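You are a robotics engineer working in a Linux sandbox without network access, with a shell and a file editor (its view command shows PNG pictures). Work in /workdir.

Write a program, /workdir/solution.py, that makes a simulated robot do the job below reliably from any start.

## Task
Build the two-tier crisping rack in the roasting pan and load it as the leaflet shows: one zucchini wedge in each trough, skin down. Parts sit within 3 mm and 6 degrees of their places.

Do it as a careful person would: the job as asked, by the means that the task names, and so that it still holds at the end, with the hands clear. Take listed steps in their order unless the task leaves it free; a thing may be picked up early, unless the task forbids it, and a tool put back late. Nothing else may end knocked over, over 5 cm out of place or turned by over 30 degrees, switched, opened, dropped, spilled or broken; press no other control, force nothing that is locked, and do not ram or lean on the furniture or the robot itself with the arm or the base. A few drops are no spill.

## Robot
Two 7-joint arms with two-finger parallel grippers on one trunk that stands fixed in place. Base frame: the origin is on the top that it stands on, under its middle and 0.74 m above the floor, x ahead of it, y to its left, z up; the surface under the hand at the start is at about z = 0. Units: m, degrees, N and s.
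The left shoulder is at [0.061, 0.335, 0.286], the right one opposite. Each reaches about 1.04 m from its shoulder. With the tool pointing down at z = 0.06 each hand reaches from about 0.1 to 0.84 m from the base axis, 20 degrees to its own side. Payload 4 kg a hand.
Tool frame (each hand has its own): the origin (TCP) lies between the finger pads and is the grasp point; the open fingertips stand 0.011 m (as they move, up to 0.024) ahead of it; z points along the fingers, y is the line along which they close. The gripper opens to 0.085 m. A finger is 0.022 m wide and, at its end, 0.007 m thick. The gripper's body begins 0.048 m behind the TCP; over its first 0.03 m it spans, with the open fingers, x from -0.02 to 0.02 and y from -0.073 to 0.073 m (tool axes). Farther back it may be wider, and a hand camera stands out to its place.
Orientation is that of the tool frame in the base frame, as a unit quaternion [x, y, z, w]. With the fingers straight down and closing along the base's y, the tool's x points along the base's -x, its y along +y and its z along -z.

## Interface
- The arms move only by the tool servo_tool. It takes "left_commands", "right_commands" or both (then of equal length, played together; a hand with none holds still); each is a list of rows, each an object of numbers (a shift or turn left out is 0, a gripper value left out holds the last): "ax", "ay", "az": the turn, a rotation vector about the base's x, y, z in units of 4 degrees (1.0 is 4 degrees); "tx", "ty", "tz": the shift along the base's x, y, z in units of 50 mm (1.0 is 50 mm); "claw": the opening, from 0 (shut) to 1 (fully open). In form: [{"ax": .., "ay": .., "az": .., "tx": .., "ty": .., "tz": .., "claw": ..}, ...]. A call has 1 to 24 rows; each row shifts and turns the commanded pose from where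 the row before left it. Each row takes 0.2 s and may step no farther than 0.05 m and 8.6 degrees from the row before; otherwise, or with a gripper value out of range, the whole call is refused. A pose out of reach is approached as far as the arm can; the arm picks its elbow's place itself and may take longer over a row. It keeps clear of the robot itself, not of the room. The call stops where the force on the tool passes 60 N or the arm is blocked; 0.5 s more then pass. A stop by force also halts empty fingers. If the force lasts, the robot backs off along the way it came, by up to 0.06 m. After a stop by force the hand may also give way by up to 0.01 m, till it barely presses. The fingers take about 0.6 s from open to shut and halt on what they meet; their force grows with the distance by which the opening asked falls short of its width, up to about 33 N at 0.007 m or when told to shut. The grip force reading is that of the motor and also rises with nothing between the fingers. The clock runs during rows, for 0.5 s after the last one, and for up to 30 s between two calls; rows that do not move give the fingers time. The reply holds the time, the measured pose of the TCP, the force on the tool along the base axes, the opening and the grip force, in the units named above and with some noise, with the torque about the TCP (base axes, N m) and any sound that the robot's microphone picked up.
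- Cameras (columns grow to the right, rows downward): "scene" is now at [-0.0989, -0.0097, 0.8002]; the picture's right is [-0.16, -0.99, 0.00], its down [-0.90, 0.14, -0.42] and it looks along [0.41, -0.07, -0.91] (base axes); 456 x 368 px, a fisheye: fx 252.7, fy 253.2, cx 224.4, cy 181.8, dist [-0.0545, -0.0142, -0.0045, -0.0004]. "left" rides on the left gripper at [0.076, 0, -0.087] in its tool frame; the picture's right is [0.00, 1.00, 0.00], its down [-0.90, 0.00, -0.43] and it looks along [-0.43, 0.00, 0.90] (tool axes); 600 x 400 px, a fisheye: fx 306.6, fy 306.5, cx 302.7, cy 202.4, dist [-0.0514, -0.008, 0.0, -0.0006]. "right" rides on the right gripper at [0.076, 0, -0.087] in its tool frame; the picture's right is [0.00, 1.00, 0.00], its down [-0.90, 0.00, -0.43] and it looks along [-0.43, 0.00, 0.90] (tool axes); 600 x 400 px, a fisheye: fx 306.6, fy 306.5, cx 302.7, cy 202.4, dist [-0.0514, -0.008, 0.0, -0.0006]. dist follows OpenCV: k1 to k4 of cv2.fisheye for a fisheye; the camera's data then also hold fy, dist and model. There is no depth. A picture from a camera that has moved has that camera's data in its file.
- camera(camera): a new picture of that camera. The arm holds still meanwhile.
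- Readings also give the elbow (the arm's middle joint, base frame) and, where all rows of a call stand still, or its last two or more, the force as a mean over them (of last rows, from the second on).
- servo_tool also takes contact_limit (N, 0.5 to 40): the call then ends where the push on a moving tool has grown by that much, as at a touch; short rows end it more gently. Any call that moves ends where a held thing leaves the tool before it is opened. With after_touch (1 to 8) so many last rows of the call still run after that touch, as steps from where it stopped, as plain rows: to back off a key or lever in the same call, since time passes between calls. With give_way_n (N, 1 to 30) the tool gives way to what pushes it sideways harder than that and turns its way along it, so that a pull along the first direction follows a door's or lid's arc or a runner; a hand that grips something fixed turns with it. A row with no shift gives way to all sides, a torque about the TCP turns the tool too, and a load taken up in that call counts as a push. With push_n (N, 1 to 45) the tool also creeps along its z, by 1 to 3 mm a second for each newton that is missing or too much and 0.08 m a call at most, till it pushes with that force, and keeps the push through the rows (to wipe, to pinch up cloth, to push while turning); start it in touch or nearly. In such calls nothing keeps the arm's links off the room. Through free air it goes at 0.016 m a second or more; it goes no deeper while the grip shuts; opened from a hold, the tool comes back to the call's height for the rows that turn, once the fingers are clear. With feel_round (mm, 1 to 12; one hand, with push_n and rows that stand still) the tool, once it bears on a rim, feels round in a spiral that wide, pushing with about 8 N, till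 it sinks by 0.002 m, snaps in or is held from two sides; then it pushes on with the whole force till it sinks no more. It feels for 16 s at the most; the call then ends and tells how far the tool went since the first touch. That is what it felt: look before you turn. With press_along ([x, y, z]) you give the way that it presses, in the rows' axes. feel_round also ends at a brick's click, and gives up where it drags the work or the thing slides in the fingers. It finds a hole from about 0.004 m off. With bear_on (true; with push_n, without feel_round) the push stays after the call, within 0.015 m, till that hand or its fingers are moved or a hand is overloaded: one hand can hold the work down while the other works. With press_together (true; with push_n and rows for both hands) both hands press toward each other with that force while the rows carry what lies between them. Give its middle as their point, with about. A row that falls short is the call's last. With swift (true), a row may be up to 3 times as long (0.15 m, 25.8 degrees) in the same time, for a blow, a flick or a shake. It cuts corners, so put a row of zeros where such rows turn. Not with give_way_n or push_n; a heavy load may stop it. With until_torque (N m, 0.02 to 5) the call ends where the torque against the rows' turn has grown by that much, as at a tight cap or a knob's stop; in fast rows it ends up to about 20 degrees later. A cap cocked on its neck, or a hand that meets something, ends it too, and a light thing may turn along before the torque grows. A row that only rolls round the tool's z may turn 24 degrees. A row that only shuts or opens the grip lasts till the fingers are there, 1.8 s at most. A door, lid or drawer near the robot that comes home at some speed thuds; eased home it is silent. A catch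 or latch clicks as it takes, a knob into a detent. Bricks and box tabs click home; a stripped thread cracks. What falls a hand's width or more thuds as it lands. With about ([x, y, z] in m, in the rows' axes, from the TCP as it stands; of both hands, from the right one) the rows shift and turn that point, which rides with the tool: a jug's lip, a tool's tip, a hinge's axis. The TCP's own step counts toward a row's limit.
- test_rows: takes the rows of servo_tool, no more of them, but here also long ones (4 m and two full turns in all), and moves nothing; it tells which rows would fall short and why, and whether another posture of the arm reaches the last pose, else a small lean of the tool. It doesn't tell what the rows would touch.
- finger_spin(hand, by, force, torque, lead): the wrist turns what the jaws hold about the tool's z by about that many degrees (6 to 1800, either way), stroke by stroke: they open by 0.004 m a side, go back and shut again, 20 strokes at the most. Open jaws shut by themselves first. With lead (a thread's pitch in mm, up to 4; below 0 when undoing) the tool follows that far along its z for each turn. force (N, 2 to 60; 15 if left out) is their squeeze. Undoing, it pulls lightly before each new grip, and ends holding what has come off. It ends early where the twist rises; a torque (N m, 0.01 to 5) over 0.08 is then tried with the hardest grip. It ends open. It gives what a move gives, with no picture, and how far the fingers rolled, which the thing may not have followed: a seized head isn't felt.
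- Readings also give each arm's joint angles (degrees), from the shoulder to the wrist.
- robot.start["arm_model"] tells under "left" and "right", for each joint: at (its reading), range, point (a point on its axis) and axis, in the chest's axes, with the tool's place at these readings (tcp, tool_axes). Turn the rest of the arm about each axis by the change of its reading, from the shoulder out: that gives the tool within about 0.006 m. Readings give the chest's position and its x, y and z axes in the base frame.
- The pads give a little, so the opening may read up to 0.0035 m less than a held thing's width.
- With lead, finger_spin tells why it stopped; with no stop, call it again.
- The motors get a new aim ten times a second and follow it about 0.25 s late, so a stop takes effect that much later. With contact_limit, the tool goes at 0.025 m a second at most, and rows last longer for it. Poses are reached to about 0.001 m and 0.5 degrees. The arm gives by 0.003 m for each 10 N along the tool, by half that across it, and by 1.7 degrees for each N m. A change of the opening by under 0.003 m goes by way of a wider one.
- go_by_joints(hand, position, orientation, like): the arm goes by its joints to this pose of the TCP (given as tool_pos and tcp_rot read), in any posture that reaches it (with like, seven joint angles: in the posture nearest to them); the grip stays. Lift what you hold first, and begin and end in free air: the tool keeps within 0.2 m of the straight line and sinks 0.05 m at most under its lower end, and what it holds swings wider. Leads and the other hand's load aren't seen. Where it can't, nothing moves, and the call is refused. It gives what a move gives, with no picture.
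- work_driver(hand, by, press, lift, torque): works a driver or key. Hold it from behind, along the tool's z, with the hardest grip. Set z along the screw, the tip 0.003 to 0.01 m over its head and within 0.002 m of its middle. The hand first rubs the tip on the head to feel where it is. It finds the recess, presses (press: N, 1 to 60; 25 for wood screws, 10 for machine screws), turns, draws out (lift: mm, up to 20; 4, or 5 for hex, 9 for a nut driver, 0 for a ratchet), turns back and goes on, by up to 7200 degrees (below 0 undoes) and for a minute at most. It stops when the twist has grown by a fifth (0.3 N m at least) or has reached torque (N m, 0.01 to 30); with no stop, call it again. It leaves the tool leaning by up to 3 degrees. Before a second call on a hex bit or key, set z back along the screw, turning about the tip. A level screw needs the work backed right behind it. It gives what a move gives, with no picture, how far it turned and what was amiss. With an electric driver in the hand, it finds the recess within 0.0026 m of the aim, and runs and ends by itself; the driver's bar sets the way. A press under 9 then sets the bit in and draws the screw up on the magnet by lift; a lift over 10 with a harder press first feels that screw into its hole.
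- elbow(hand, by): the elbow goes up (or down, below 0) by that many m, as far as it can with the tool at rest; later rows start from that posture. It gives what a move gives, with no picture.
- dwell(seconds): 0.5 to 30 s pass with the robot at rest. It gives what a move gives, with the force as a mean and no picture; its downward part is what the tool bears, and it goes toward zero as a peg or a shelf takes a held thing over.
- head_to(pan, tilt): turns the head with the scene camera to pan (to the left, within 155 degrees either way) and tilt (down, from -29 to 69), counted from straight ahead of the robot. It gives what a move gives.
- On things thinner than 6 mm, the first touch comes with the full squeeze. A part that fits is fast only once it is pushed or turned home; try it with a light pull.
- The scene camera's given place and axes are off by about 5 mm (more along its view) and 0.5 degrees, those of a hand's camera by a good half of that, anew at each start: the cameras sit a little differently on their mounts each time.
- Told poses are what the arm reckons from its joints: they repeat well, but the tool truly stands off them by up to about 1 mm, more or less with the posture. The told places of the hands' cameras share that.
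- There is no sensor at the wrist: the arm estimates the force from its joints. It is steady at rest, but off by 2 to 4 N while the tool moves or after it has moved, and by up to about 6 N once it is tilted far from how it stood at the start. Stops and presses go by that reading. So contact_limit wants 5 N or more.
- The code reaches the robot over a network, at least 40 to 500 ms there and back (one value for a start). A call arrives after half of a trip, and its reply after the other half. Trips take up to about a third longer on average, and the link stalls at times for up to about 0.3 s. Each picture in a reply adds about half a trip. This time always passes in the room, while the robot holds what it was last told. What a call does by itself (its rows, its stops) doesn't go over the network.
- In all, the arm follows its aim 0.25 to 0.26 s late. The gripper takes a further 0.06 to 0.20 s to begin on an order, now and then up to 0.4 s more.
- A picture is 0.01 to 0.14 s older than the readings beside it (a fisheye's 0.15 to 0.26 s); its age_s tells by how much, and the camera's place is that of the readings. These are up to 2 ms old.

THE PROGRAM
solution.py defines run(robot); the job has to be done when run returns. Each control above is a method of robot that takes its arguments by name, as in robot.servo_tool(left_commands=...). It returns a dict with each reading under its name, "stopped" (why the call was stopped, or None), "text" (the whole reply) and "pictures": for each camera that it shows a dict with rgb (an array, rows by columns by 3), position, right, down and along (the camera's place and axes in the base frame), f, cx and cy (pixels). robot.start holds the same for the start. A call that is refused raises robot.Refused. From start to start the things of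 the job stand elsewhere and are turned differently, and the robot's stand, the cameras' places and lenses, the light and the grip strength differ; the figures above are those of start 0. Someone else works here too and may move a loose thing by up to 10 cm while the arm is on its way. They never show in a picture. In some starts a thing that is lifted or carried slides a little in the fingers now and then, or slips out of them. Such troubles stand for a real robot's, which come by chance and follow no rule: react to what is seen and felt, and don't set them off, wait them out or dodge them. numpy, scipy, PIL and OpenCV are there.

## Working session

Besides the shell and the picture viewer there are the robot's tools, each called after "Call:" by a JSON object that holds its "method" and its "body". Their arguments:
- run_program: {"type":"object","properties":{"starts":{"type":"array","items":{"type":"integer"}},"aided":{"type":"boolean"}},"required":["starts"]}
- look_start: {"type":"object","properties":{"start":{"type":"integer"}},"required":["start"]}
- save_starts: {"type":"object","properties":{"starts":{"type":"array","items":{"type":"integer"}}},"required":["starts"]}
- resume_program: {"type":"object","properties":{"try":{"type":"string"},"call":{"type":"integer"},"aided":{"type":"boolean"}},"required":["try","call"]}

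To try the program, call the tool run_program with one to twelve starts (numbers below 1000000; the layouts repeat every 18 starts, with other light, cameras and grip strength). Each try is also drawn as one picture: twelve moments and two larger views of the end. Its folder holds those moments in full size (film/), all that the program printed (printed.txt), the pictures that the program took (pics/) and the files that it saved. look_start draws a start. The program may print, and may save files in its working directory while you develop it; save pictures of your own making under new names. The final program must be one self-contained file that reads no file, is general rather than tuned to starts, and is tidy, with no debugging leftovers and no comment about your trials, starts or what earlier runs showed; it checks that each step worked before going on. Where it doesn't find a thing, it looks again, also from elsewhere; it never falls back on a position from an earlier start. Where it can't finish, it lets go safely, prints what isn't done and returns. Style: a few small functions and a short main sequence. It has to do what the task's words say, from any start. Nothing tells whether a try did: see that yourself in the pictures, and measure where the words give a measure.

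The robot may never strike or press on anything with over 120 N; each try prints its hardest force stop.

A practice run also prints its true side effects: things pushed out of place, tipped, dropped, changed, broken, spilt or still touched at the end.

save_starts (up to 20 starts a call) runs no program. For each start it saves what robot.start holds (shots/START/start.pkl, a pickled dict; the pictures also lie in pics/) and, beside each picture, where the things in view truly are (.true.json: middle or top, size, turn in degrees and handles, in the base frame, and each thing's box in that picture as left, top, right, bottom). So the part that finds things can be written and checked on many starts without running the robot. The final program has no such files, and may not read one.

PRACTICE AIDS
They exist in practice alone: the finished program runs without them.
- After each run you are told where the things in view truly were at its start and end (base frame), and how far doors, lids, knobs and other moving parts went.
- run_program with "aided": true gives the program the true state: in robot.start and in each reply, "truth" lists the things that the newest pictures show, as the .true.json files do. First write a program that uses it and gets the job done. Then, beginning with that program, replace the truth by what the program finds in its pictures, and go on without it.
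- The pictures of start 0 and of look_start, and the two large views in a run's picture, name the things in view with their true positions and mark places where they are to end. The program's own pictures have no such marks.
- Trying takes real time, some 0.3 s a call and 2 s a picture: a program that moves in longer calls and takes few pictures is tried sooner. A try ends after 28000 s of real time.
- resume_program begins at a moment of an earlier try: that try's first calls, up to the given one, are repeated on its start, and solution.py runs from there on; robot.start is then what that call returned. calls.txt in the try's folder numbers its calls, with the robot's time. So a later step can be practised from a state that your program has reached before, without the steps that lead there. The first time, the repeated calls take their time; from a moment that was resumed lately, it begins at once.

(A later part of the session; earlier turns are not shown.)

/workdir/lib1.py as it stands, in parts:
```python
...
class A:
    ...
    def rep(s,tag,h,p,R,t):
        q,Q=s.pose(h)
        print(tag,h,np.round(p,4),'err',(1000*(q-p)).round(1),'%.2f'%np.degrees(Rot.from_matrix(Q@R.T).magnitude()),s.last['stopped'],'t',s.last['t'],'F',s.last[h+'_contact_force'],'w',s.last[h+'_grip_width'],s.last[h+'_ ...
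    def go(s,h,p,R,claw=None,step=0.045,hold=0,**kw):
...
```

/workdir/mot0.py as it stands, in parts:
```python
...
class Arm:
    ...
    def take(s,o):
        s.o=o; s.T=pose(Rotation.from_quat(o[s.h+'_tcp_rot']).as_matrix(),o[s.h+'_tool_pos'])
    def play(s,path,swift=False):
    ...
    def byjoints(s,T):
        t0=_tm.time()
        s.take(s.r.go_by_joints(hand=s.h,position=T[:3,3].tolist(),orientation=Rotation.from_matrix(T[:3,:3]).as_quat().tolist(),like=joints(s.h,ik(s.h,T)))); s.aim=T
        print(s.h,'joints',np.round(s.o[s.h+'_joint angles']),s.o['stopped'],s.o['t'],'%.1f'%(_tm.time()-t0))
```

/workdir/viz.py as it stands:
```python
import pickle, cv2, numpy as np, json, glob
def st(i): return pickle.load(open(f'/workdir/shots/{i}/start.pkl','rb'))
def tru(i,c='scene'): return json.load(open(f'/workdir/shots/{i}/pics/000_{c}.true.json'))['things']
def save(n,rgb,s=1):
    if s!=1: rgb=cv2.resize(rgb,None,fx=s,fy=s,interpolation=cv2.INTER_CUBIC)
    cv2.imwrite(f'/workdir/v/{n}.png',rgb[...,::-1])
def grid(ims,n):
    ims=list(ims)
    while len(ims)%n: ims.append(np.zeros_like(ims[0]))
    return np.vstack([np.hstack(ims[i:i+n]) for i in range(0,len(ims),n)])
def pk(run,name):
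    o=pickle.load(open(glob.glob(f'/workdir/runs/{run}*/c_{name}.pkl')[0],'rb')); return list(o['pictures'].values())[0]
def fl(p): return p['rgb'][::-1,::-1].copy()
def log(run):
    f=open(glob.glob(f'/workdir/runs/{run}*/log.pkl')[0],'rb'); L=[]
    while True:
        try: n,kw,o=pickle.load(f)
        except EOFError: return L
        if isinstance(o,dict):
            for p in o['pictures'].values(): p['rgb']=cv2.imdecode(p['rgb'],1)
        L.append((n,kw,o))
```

View /workdir/v/a.png

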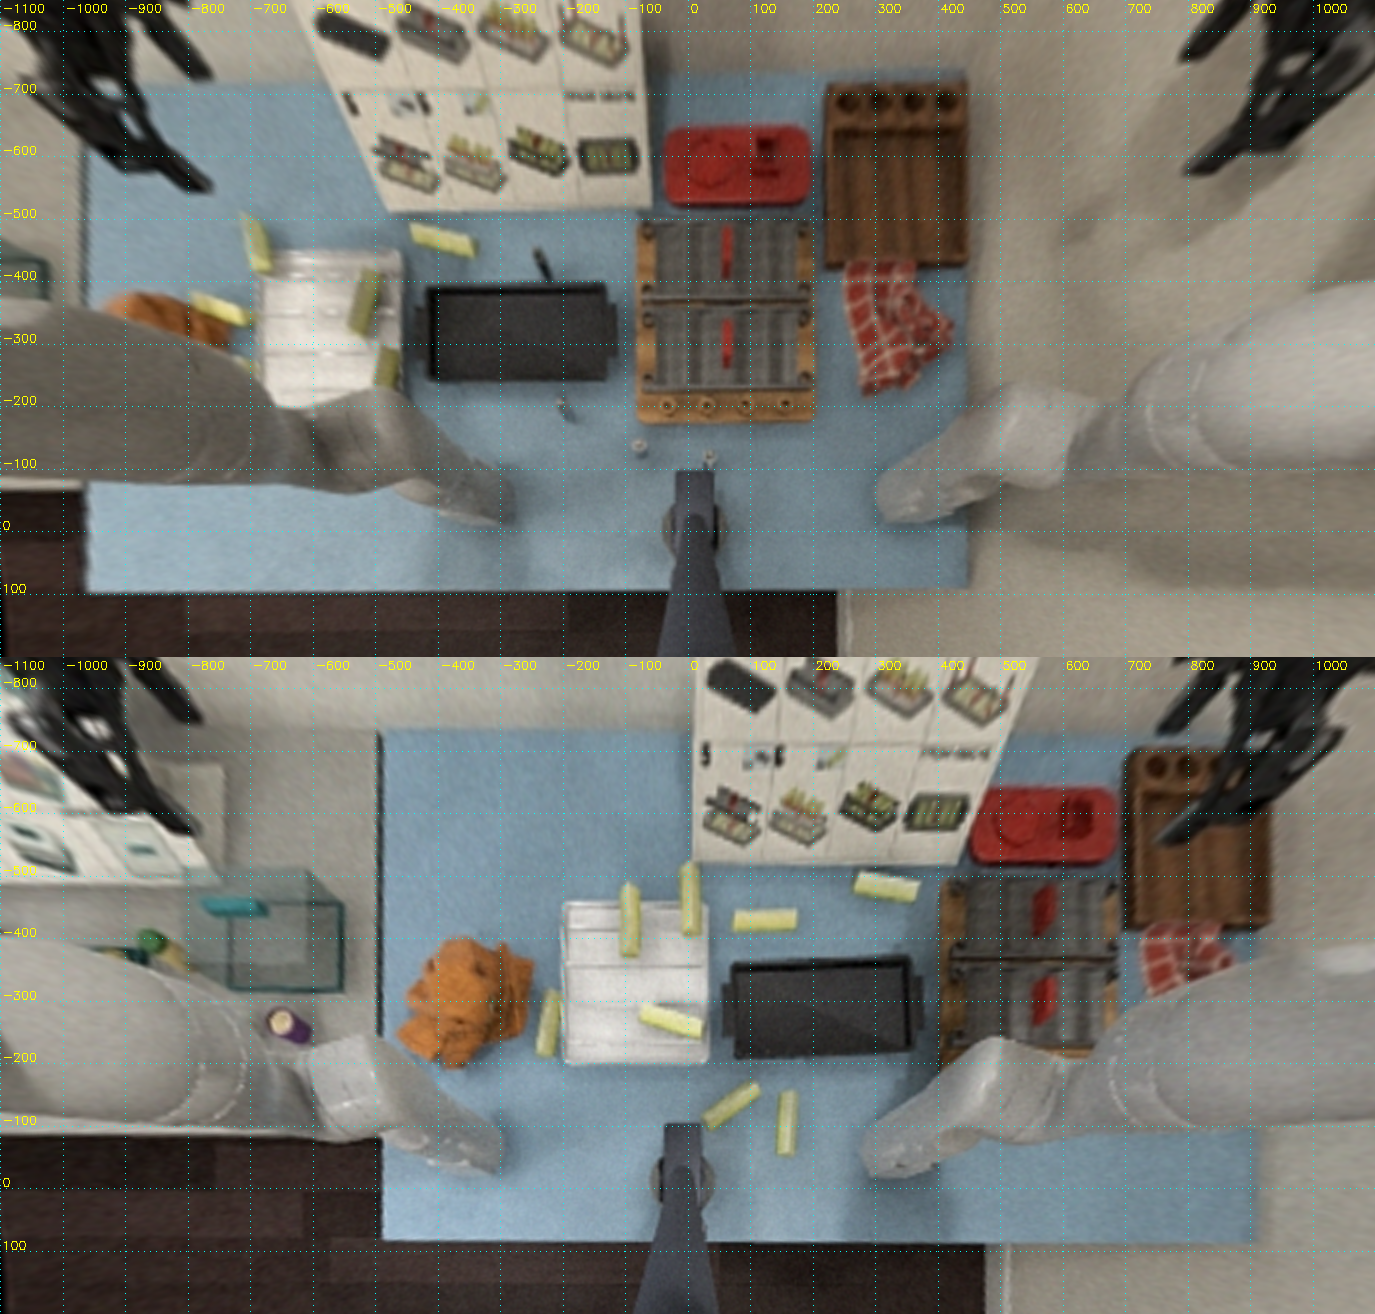

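View /workdir/v/b.png

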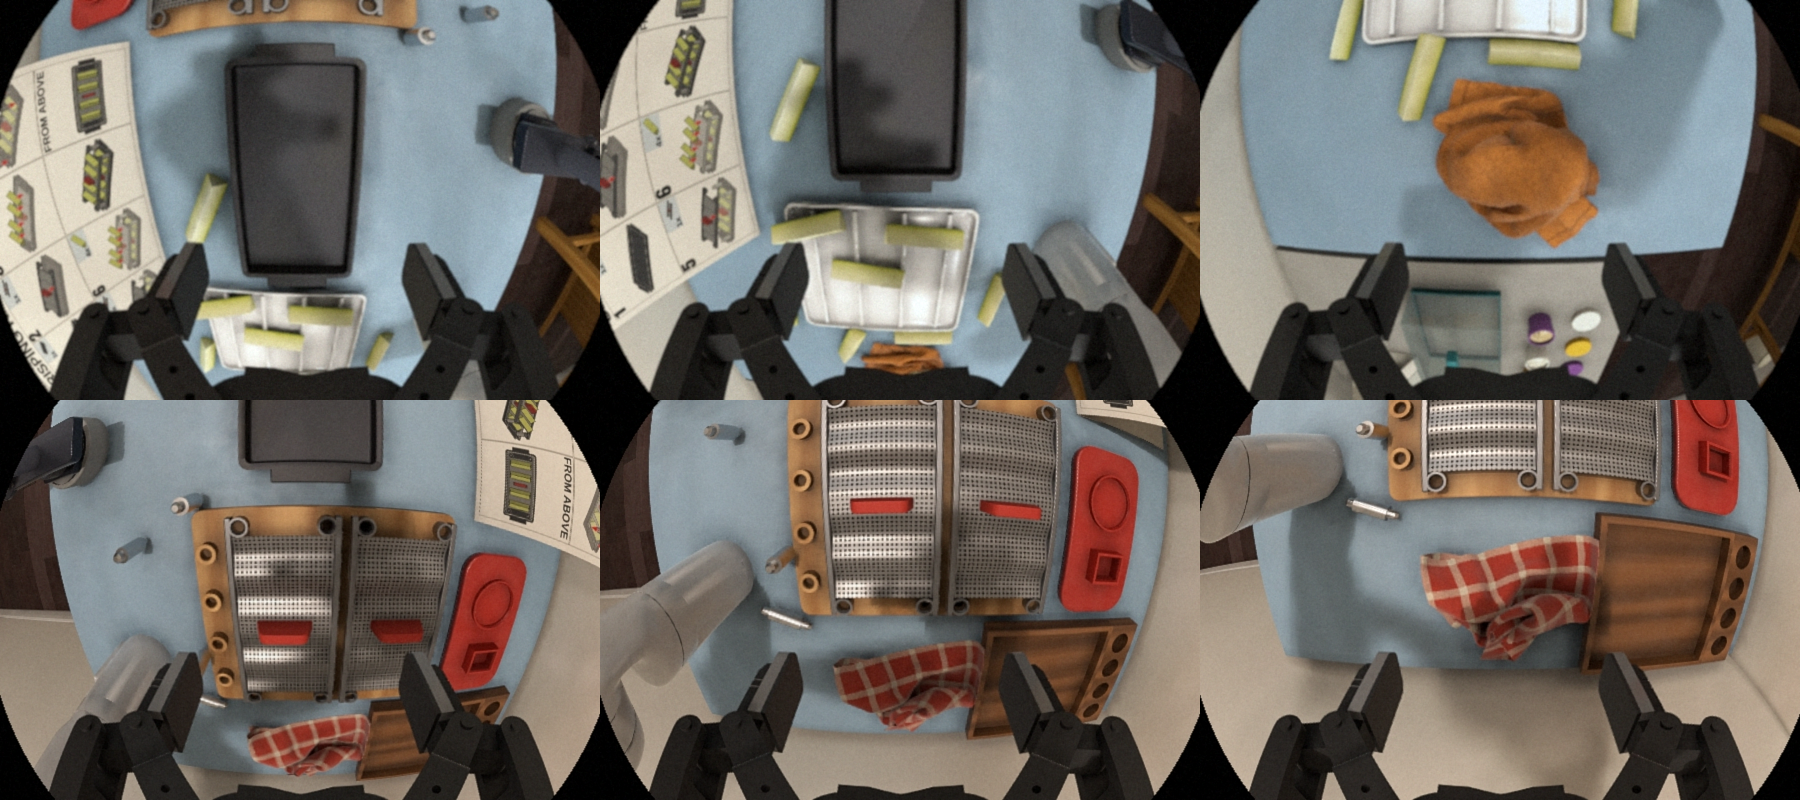

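```bash
cd /workdir; mkdir -p src; cat > src/a_geom.py <<'E'
"""Builds the two-tier crisping rack in the roasting pan and loads it with zucchini wedges."""
from collections import namedtuple
from itertools import product

import cv2
import numpy as np
from scipy.spatial.distance import cdist
from scipy.spatial.transform import Rotation

# ---------------------------------------------------------------- poses (4 x 4, m, degrees)

X, Y, Z = np.eye(3)
SIGNS = (-1, 1)


def turn(vector):
    return cv2.Rodrigues(np.asarray(vector, float))[0]


def rot(axis, degrees):
    return turn(axis * np.radians(degrees))


def pose(R=np.eye(3), p=(0, 0, 0)):
    T = np.eye(4)
    T[:3, :3], T[:3, 3] = R, p
    return T


def shift(x=0, y=0, z=0):
    return pose(p=(x, y, z))


def upright(p, yaw):
    return pose(rot(Z, yaw), p)


def apply(T, points):
    return np.asarray(points, float) @ T[:3, :3].T + T[:3, 3]


def inv(T):
    return np.linalg.inv(T)


def yaw_of(T):
    return np.degrees(np.arctan2(T[1, 0], T[0, 0]))


def rotation_between(A, B):
    return np.degrees(Rotation.from_matrix(B[:3, :3] @ A[:3, :3].T).as_rotvec())


def apart(A, B):
    return np.linalg.norm(A[:2, 3] - B[:2, 3])


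def unit(v):
    return v / (np.linalg.norm(v, axis=-1, keepdims=True) + 1e-12)


def chain(a, b, radius, count):
    """Balls (x, y, z, radius) in a row from a to b."""
    return np.c_[np.linspace(a, b, count), np.full(count, radius)]


def moved(T, balls):
    return np.c_[apply(T, balls[:, :3]), balls[:, 3]]


# ---------------------------------------------------------------- the robot's body

SIDE = {"left": 1, "right": -1}
UPPER_ARM, FOREARM, WRIST_TO_TCP = 0.4208, 0.3143, 0.3095
FULL_OPENING = 0.085


def shoulder(hand):
    return np.array([0.06, 0.33 * SIDE[hand], 0.286])


def solve_arm(hand, tool):
    """Swing, lift, bend and three wrist angles of the elbow-up posture."""
    d = tool[:3, 3] - WRIST_TO_TCP * tool[:3, 2] - shoulder(hand)
    bend = np.arccos(np.clip((d @ d - UPPER_ARM ** 2 - FOREARM ** 2) / (2 * UPPER_ARM * FOREARM), -1, 1))
    lift = np.arctan2(np.hypot(*d[:2]), d[2]) - np.arctan2(FOREARM * np.sin(bend), UPPER_ARM + FOREARM * np.cos(bend))
    swing = np.arctan2(d[1], d[0])
    M = (turn(Z * swing) @ turn(Y * (lift + bend))).T @ tool[:3, :3] * [-1, -1, 1]
    wrist = np.arctan2(M[1, 2], M[0, 2]), np.arccos(np.clip(M[2, 2], -1, 1)), np.arctan2(M[2, 1], -M[2, 0])
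    return np.degrees([swing, lift, bend, *wrist])


def arm_at(hand, q):
    """The tool's pose and balls along both links for these angles."""
    upper = rot(Z, q[0]) @ rot(Y, q[1])
    fore = upper @ rot(Y, q[2])
    R = fore @ rot(Z, q[3]) @ rot(Y, q[4]) @ rot(Z, q[5] + 180)
    elbow = shoulder(hand) + UPPER_ARM * upper[:, 2]
    wrist = elbow + FOREARM * fore[:, 2]
    links = np.r_[chain(shoulder(hand), elbow, 0.058, 9)[1:], chain(elbow, wrist, 0.05, 8)]
    return pose(R, wrist + WRIST_TO_TCP * R[:, 2]), links


def pointing_down(p, yaw, lean=0):
    """A tool pose; at yaw 0 the camera is on the far side, and a lean above 0 lowers it."""
    return pose(rot(Z, yaw) @ rot(Y, lean) @ np.diag([1.0, -1, -1]), p)


def fingertip(opening):
    """How far the fingertips stand ahead of the TCP."""
    return np.sqrt(0.0575 ** 2 - (opening / 2 - 0.0057) ** 2) - 0.033


def finger_balls(opening):
    y, z = opening / 2, fingertip(opening)
    return np.vstack([chain((-0.0075, s * (y + 0.0035), z - 0.0035), (0.0075, s * (y + 0.0035), z - 0.0035), 0.0035, 4)
                      for s in SIGNS] +
                     [chain((x, s * (y + 0.0065), z - 0.011), (x, s * (y + 0.0065), z - 0.035), 0.0068, 4)
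                      for s in SIGNS for x in (-0.0055, 0.0055)])


def hand_balls(opening):
    """The linkage, the gripper's body, the camera and the wrist, in the tool frame."""
    y, z = opening / 2, fingertip(opening)
    balls = [chain((0, 0, -0.085), (0, 0, -0.28), 0.044, 8), chain((-0.04, 0, -0.085), (-0.04, 0, -0.11), 0.02, 2),
             chain((0.04, 0, -0.112), (0.08, 0, -0.098), 0.02, 3), chain((0.055, -0.035, -0.16), (0.055, 0.035, -0.16), 0.022, 4)]
    for s, x in product(SIGNS, (-0.009, 0.009)):
        balls += [chain((x, s * (y + 0.025), z - 0.051), (x, s * 0.062, z - 0.095), 0.008, 6),
                  chain((x * 1.3, s * (y + 0.008), z - 0.044), (x * 1.3, s * 0.0132, -0.077), 0.008, 6)]
    return np.vstack(balls)


E
cat > src/b_view.py <<'E'
# ---------------------------------------------------------------- pictures and model fitting

class View:
    """One fisheye picture with its camera's pose, and the tool's if it is a hand camera's."""

    def __init__(self, picture, correction=np.eye(4), tool=None, opening=FULL_OPENING):
        axes = np.array([picture[k] for k in ("right", "down", "along")]).T
        self.camera = pose(Rotation.from_matrix(axes).as_matrix(), picture["position"]) @ correction
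        self.focal, self.centre = np.array([picture["f"], picture["fy"]]), np.array([picture["cx"], picture["cy"]])
        self.lens = np.r_[np.array(picture["dist"])[::-1], 1]
        self.tool = tool
        self.colour = cv2.GaussianBlur(picture["rgb"].astype(np.float32), (0, 0), 0.7)
        r, g, b = cv2.split(self.colour)
        self.green = 2 * g - r - b
        self.blue = 100 * (b - r) / (b + r + 10)
        height, width = g.shape
        self.clear = np.zeros(g.shape, np.float32)
        cv2.circle(self.clear, (width // 2, height // 2), int(0.49 * width), 1, -1)
        self.clear[:3] = self.clear[-3:] = 0
        if tool is not None:
            self.hide(moved(tool, np.r_[finger_balls(opening), hand_balls(opening)]))

    def hide(self, balls):
        local = apply(inv(self.camera), balls[:, :3])
        distance = np.linalg.norm(local, axis=1)
        ahead = (local[:, 2] > 0.2 * distance) & (distance > 2 * balls[:, 3])
        for (u, v), radius in zip(self.project(balls[ahead, :3]), self.focal[0] * (balls[:, 3] / distance)[ahead]):
            cv2.circle(self.clear, (int(u), int(v)), int(radius) + 5, 0, -1)

    def project(self, points):
        local = (points - self.camera[:3, 3]) @ self.camera[:3, :3]
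        off = np.hypot(local[..., 0], local[..., 1]) + 1e-12
        angle = np.minimum(np.arctan2(off, local[..., 2]), 1.4)
        return local[..., :2] * (angle * np.polyval(self.lens, angle ** 2) / off)[..., None] * self.focal + self.centre


def sample(image, uv):
    return cv2.remap(image, uv.astype(np.float32), None, cv2.INTER_LINEAR)


def line(a, b, outward, count):
    """Edge points as rows of place, tangent and outward direction."""
    a, b = np.array(a, float), np.array(b, float)
    places = a + np.outer((np.arange(count) + 0.5) / count, b - a)
    return np.c_[places, np.tile(np.r_[unit(b - a), outward], (count, 1))]


def ring(centre, radius, count, start=0, end=360):
    a = np.radians(start + (end - start) * (np.arange(count) + 0.5) / count)
    outward = np.c_[np.cos(a), np.sin(a), 0 * a]
    return np.c_[centre + radius * outward, np.cross(Z, outward), outward]


def find_edges(view, model, T, reach):
    """Looks across each model edge, reach pixels either way, for the picture's edge."""
    edges = model.edges(apply(inv(T), view.camera[:3, 3]))
    uv = view.project(apply(T, edges[:, :3]))
    seen = sample(view.clear, uv[None])[0] > 0.99
    if seen.sum() < 4:
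        return None
    edges, uv = edges[seen], uv[seen]
    along, outward = (view.project(apply(T, edges[:, :3] + 1e-4 * edges[:, k:k + 3])) - uv for k in (3, 6))
    along = unit(along)
    normal = along[:, ::-1] * [1, -1]
    normal *= np.where((normal * outward).sum(1) < 0, -1, 1)[:, None]
    steps = np.arange(-reach - 1, reach + 1.1, 0.5)
    grid = uv[:, None] + steps[:, None] * normal[:, None]
    profile = sum(sample(getattr(view, model.channel), grid + k * along[:, None]) for k in (-1.2, 0, 1.2)) / 3
    slope = profile[:, 2:] - profile[:, :-2]
    strength = np.linalg.norm(slope, axis=2) if slope.ndim == 3 else model.sign * slope
    before, here, after = strength[:, :-2], strength[:, 1:-1], strength[:, 2:]
    merit = np.sqrt(np.maximum(here, 0)) * (here >= before) * (here > after) * np.exp(-0.5 * (steps[2:-2] / reach) ** 2)
    best = np.arange(len(uv)), merit.argmax(1)
    offset = steps[2:-2][best[1]] + 0.25 * (before - after)[best] / np.minimum((before - 2 * here + after)[best], -1e-6)
    weight = np.clip(here[best] / model.contrast - 0.5, 0, 1) * (merit[best] > 0)
    return edges[:, :3], normal, np.where(weight > 0, offset, 0), weight


def nudge(step):
    return pose(turn(step[3:]), step[:3])


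def fit(views, model, T, freedom, reaches=(12, 8, 5, 3, 2, 2)):
    """Refines a pose by the edges in these views; returns it with the share of edges that agree.

    freedom: how far the first guess may be off, along (m) and about (degrees) the model's own axes."""
    scale = np.r_[freedom[:3], np.radians(freedom[3:])]
    total, share = np.zeros(6), 0.0
    for reach in reaches:
        rows = []
        for view in views:
            found = find_edges(view, model, T, reach)
            if found is not None:
                points, normal, offset, weight = found
                across = [(view.project(apply(T @ nudge(step), points)) * normal).sum(1) for step in 1e-5 * np.eye(7, 6)]
                rows.append(np.c_[(np.array(across[:6]) - across[6]).T * scale / 1e-5, offset, weight])
        if sum(map(len, rows)) < 12:
            return T, 0.0
        J, offset, weight = np.split(np.vstack(rows), (6, 7), axis=1)
        step = np.zeros((6, 1))
        for width in (1, 0.5, 0.3, 0.25):
            w = 0.5 * weight / (1 + ((offset - J @ step) / (width * reach)) ** 2) ** 2
            step = np.linalg.solve(J.T @ (w * J) + np.eye(6), J.T @ (w * offset) - total[:, None])
        total += step[:, 0]
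        T = T @ nudge(step[:, 0] * scale)
        share = float(np.mean(weight * (abs(offset - J @ step) < 1)))
    return T, share


E
cat > src/c_models.py <<'E'
# ---------------------------------------------------------------- the things, each in its own frame

Model = namedtuple("Model", "edges channel sign contrast")

PAN_FLOOR = 0.004
TRAY_HEIGHT = 0.016
HANDLE_TOP = 0.048
SOCKETS = [(x, y) for x in (-0.048, 0.048) for y in (-0.12, 0.12)]
TROUGHS = (-0.036, 0.036, -0.084, 0.084)
TROUGH_FLOOR = 0.0075
POST_BODY, POST_LENGTH, POST_RADIUS = 0.046, 0.074, 0.0095
WEDGE_LENGTH, WEDGE_RADIUS, WEDGE_HALF_ANGLE = 0.1, 0.029, 32.3
WEDGE_MIDDLE = 0.0107


def pad_edges(eye):
    """The open finger pads, in the tool frame."""
    edges = []
    for s in SIGNS:
        inner, outer = s * PAD[0], s * PAD[1]
        edges += [line((0.011, inner, PAD[3]), (0.011, inner, PAD[2] - 0.005), Y, 12),
                  line((0.011, outer, PAD[3]), (0.011, outer, PAD[2] - 0.005), Y, 12),
                  line((-0.011, inner, -0.012), (-0.011, inner, PAD[2] - 0.005), Y, 8),
                  line((-0.006, inner, PAD[2]), (0.006, inner, PAD[2]), Z, 6),
                  line((0.011, inner + s * 0.001, PAD[3] - 0.002), (0.011, outer - s * 0.001, PAD[3] - 0.002), Z, 5)]
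    return np.vstack(edges)
PAD = [0.0427, 0.0492, 0.011, -0.0245]


def pan_edges(eye):
    """The rim's outline where it hides the wall; the origin is under the pan's middle, y runs along it."""
    edges = []
    for s in SIGNS:
        edges += [line((s * 0.0755, -0.13, 0.023), (s * 0.0755, 0.13, 0.023), s * X, 30),
                  line((-0.036, s * 0.158, 0.023), (0.036, s * 0.158, 0.023), s * Y, 10)]
        edges += [line((k * 0.046, s * 0.144, 0.023), (k * 0.064, s * 0.144, 0.023), s * Y, 4) for k in SIGNS]
    edges = np.vstack(edges)
    return edges[((eye - edges[:, :3]) * edges[:, 6:]).sum(1) < 0.15 * eye[2]]


def tray_edges(eye):
    """Sockets and rails from above; the origin is under the tray's middle, y runs along it."""
    edges = [ring((x, y, TRAY_HEIGHT), radius, 14) for x, y in SOCKETS for radius in (0.008, 0.011)]
    edges += [line((x, -0.105, TRAY_HEIGHT), (x, 0.105, TRAY_HEIGHT), X, 16) for x in (-0.063, -0.057, 0.057, 0.063)]
    return np.vstack(edges)


PADS = Model(pad_edges, "colour", 0, 4)
PAN = Model(pan_edges, "blue", 1, 2)
TRAY = Model(tray_edges, "colour", 0, 6)
E
cat > dev.py <<'E'
import glob,sys
_src=''.join(open(f).read() for f in sorted(glob.glob('/workdir/src/[a-z]_*.py')))
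exec(compile(_src,'SRC','exec'))
open('/tmp/SRC.py','w').write(_src)
from viz import *
np.set_printoptions(precision=4,suppress=True,linewidth=170)
def toolof(o,h): return pose(Rotation.from_quat(o[h+'_tcp_rot']).as_matrix(),o[h+'_tool_pos'])
def shots(run):
    out=[]; 
    for i,(n,kw,o) in enumerate(log(run)):
        if not isinstance(o,dict): continue
        if 'left_tool_pos' in o: last=o
        if n=='camera':
            c=kw['camera']; out.append(dict(i=i,cam=c,pic=o['pictures'][c],tool=None if c=='scene' else toolof(last,c),w=last.get(c+'_grip_width',0.085),truth=o.get('truth',[])))
    return out
def mk(s,corr=np.eye(4)):
    v=View(s['pic'],corr,s['tool'],min(s['w'],0.0853)); v.rgb=s['pic']['rgb']; v.shot=s; return v
def draw(v,items,k=2,mask=True,crop=None):
    im=v.rgb.copy()
    if mask: im[...,0]=np.where(v.clear>0,im[...,0],np.minimum(255,im[...,0].astype(int)+50))
    im=cv2.resize(im,None,fx=k,fy=k,interpolation=cv2.INTER_CUBIC)
    for m,T in items:
        e=m.edges(apply(inv(T),v.camera[:3,3])); uv=v.project(apply(T,e[:,:3]))
        for p in uv: cv2.circle(im,tuple(np.round(((p+0.5)*k-0.5)*16).astype(int).tolist()),16,(255,0,255),-1,cv2.LINE_AA,4)
    if crop is not None:
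        c=((v.project(np.array(crop[0]))+0.5)*k).astype(int); r=crop[1]*k
        im=cv2.getRectSubPix(im,(2*r,2*r),(float(c[0]),float(c[1])))
    return im
def truths(S,name):
    d={}
    for s in S:
        for t in s['truth']:
            if t['name']==name: d[tuple(t['centre'])]=t
    return list(d.values())
E
cat > t2.py <<'E'
from dev import *
from scipy.optimize import least_squares
def truecal(S,h,all_):
    # joint fit of the camera's correction and the trays' and pan's poses
    things=[(TRAY,upright(np.array(t['centre'])-[0,0,0.024],t['yaw']+90)) for t in truths(all_,'trough tray')]+[(PAN,upright(np.array(t['centre'])-[0,0,0.012],t['yaw']+90)) for t in truths(all_,'roasting pan')]
    c=np.zeros(6); V=[mk(s) for s in S if s['cam']==h]; C0=[v.camera.copy() for v in V]; x=np.zeros(6+3*len(things))
    def Ts(x): return [T@nudge(np.r_[x[6+3*i:8+3*i],0,0,0,x[8+3*i]]) for i,(m,T) in enumerate(things)]
    for reach in (6,4,3,2,2):
        D=[]
        for v,C in zip(V,C0):
            v.camera=C@nudge(x[:6])
            for k,((m,_),T) in enumerate(zip(things,Ts(x))):
                f=find_edges(v,m,T,reach)
                if f is not None: D.append((v,C,k,f[0],f[1],(v.project(apply(T,f[0]))*f[1]).sum(1)+f[2],f[3]))
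        def res(x):
            o=[];TT=Ts(x)
            for v,C,k,P,n,t,w in D:
                v.camera=C@nudge(x[:6]); o.append(w*((v.project(apply(TT[k],P))*n).sum(1)-t))
            return np.concatenate(o+[x[:3]/0.01,x[3:6]/0.01,x[6:]/0.01])
        x=least_squares(res,x,loss='cauchy',f_scale=reach/4,x_scale=1e-3).x
    r=res(x); return x[:6],x[6:],np.median(abs(r)),len(r)
if __name__=='__main__':
    ims=[]
    for r in ['006_start20','006_start21','006_start22']:
        S=shots(r)
        for h in SIDE:
            c,x,m,n=truecal(S,h,S); print(r,h,c[:3]*1000,np.degrees(c[3:]),(x*1000).round(1),m,n)
            v=mk([s for s in S if s['cam']==h][1],nudge(c)); ims.append(draw(v,[(PADS,v.tool)],3)[660:1150,330:1500])
    save('a',grid(ims[:4],1))
E
python3 t2.py
```

```text
006_start20 left [ 5.6424 -2.8767 -1.8212] [-0.0495 -0.4592 -0.3406] [  6.9  -5.4  72.5  -1.6  -9.4 -10.9  -2.2  -2.8  -4.8] 0.22698882929603315 437
006_start20 right [ 1.0276 -3.5306 -4.9153] [-0.5509 -0.0346  0.0572] [-0.1 -0.4 -1.   0.2 -0.6 -1.5  0.7 -0.1 -7.5] 0.4545292021476257 3675
006_start21 left [ 0.4838  2.1018 -7.5113] [-0.1863 -0.2813 -0.3235] [-0.6 -0.5  3.6  0.1 -0.4  2.3 -0.7  0.2 -2.3] 0.4638053879891928 1566
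006_start21 right [ 0.3168 -2.5548 -3.3928] [-0.4906  0.2564  0.3152] [-0.8 -0.1 -3.5 -0.7 -0.6 -4.2  0.8  0.3 -6.3] 0.5054759427319482 2007
006_start22 left [1.7507 0.6168 1.6195] [ 0.2275 -0.1323 -0.2918] [ 0.  -1.1  4.8  0.5 -0.8  2.7 -0.7 -0.6  1.3] 0.42127960996575453 2202
006_start22 right [ 2.5948  0.2673 -1.7218] [-0.1451  0.2804  0.2967] [ 0.   0.4 -1.6 -0.3  0.   0.6  1.  -5.6 -2.8] 0.3414965556316787 1226
```

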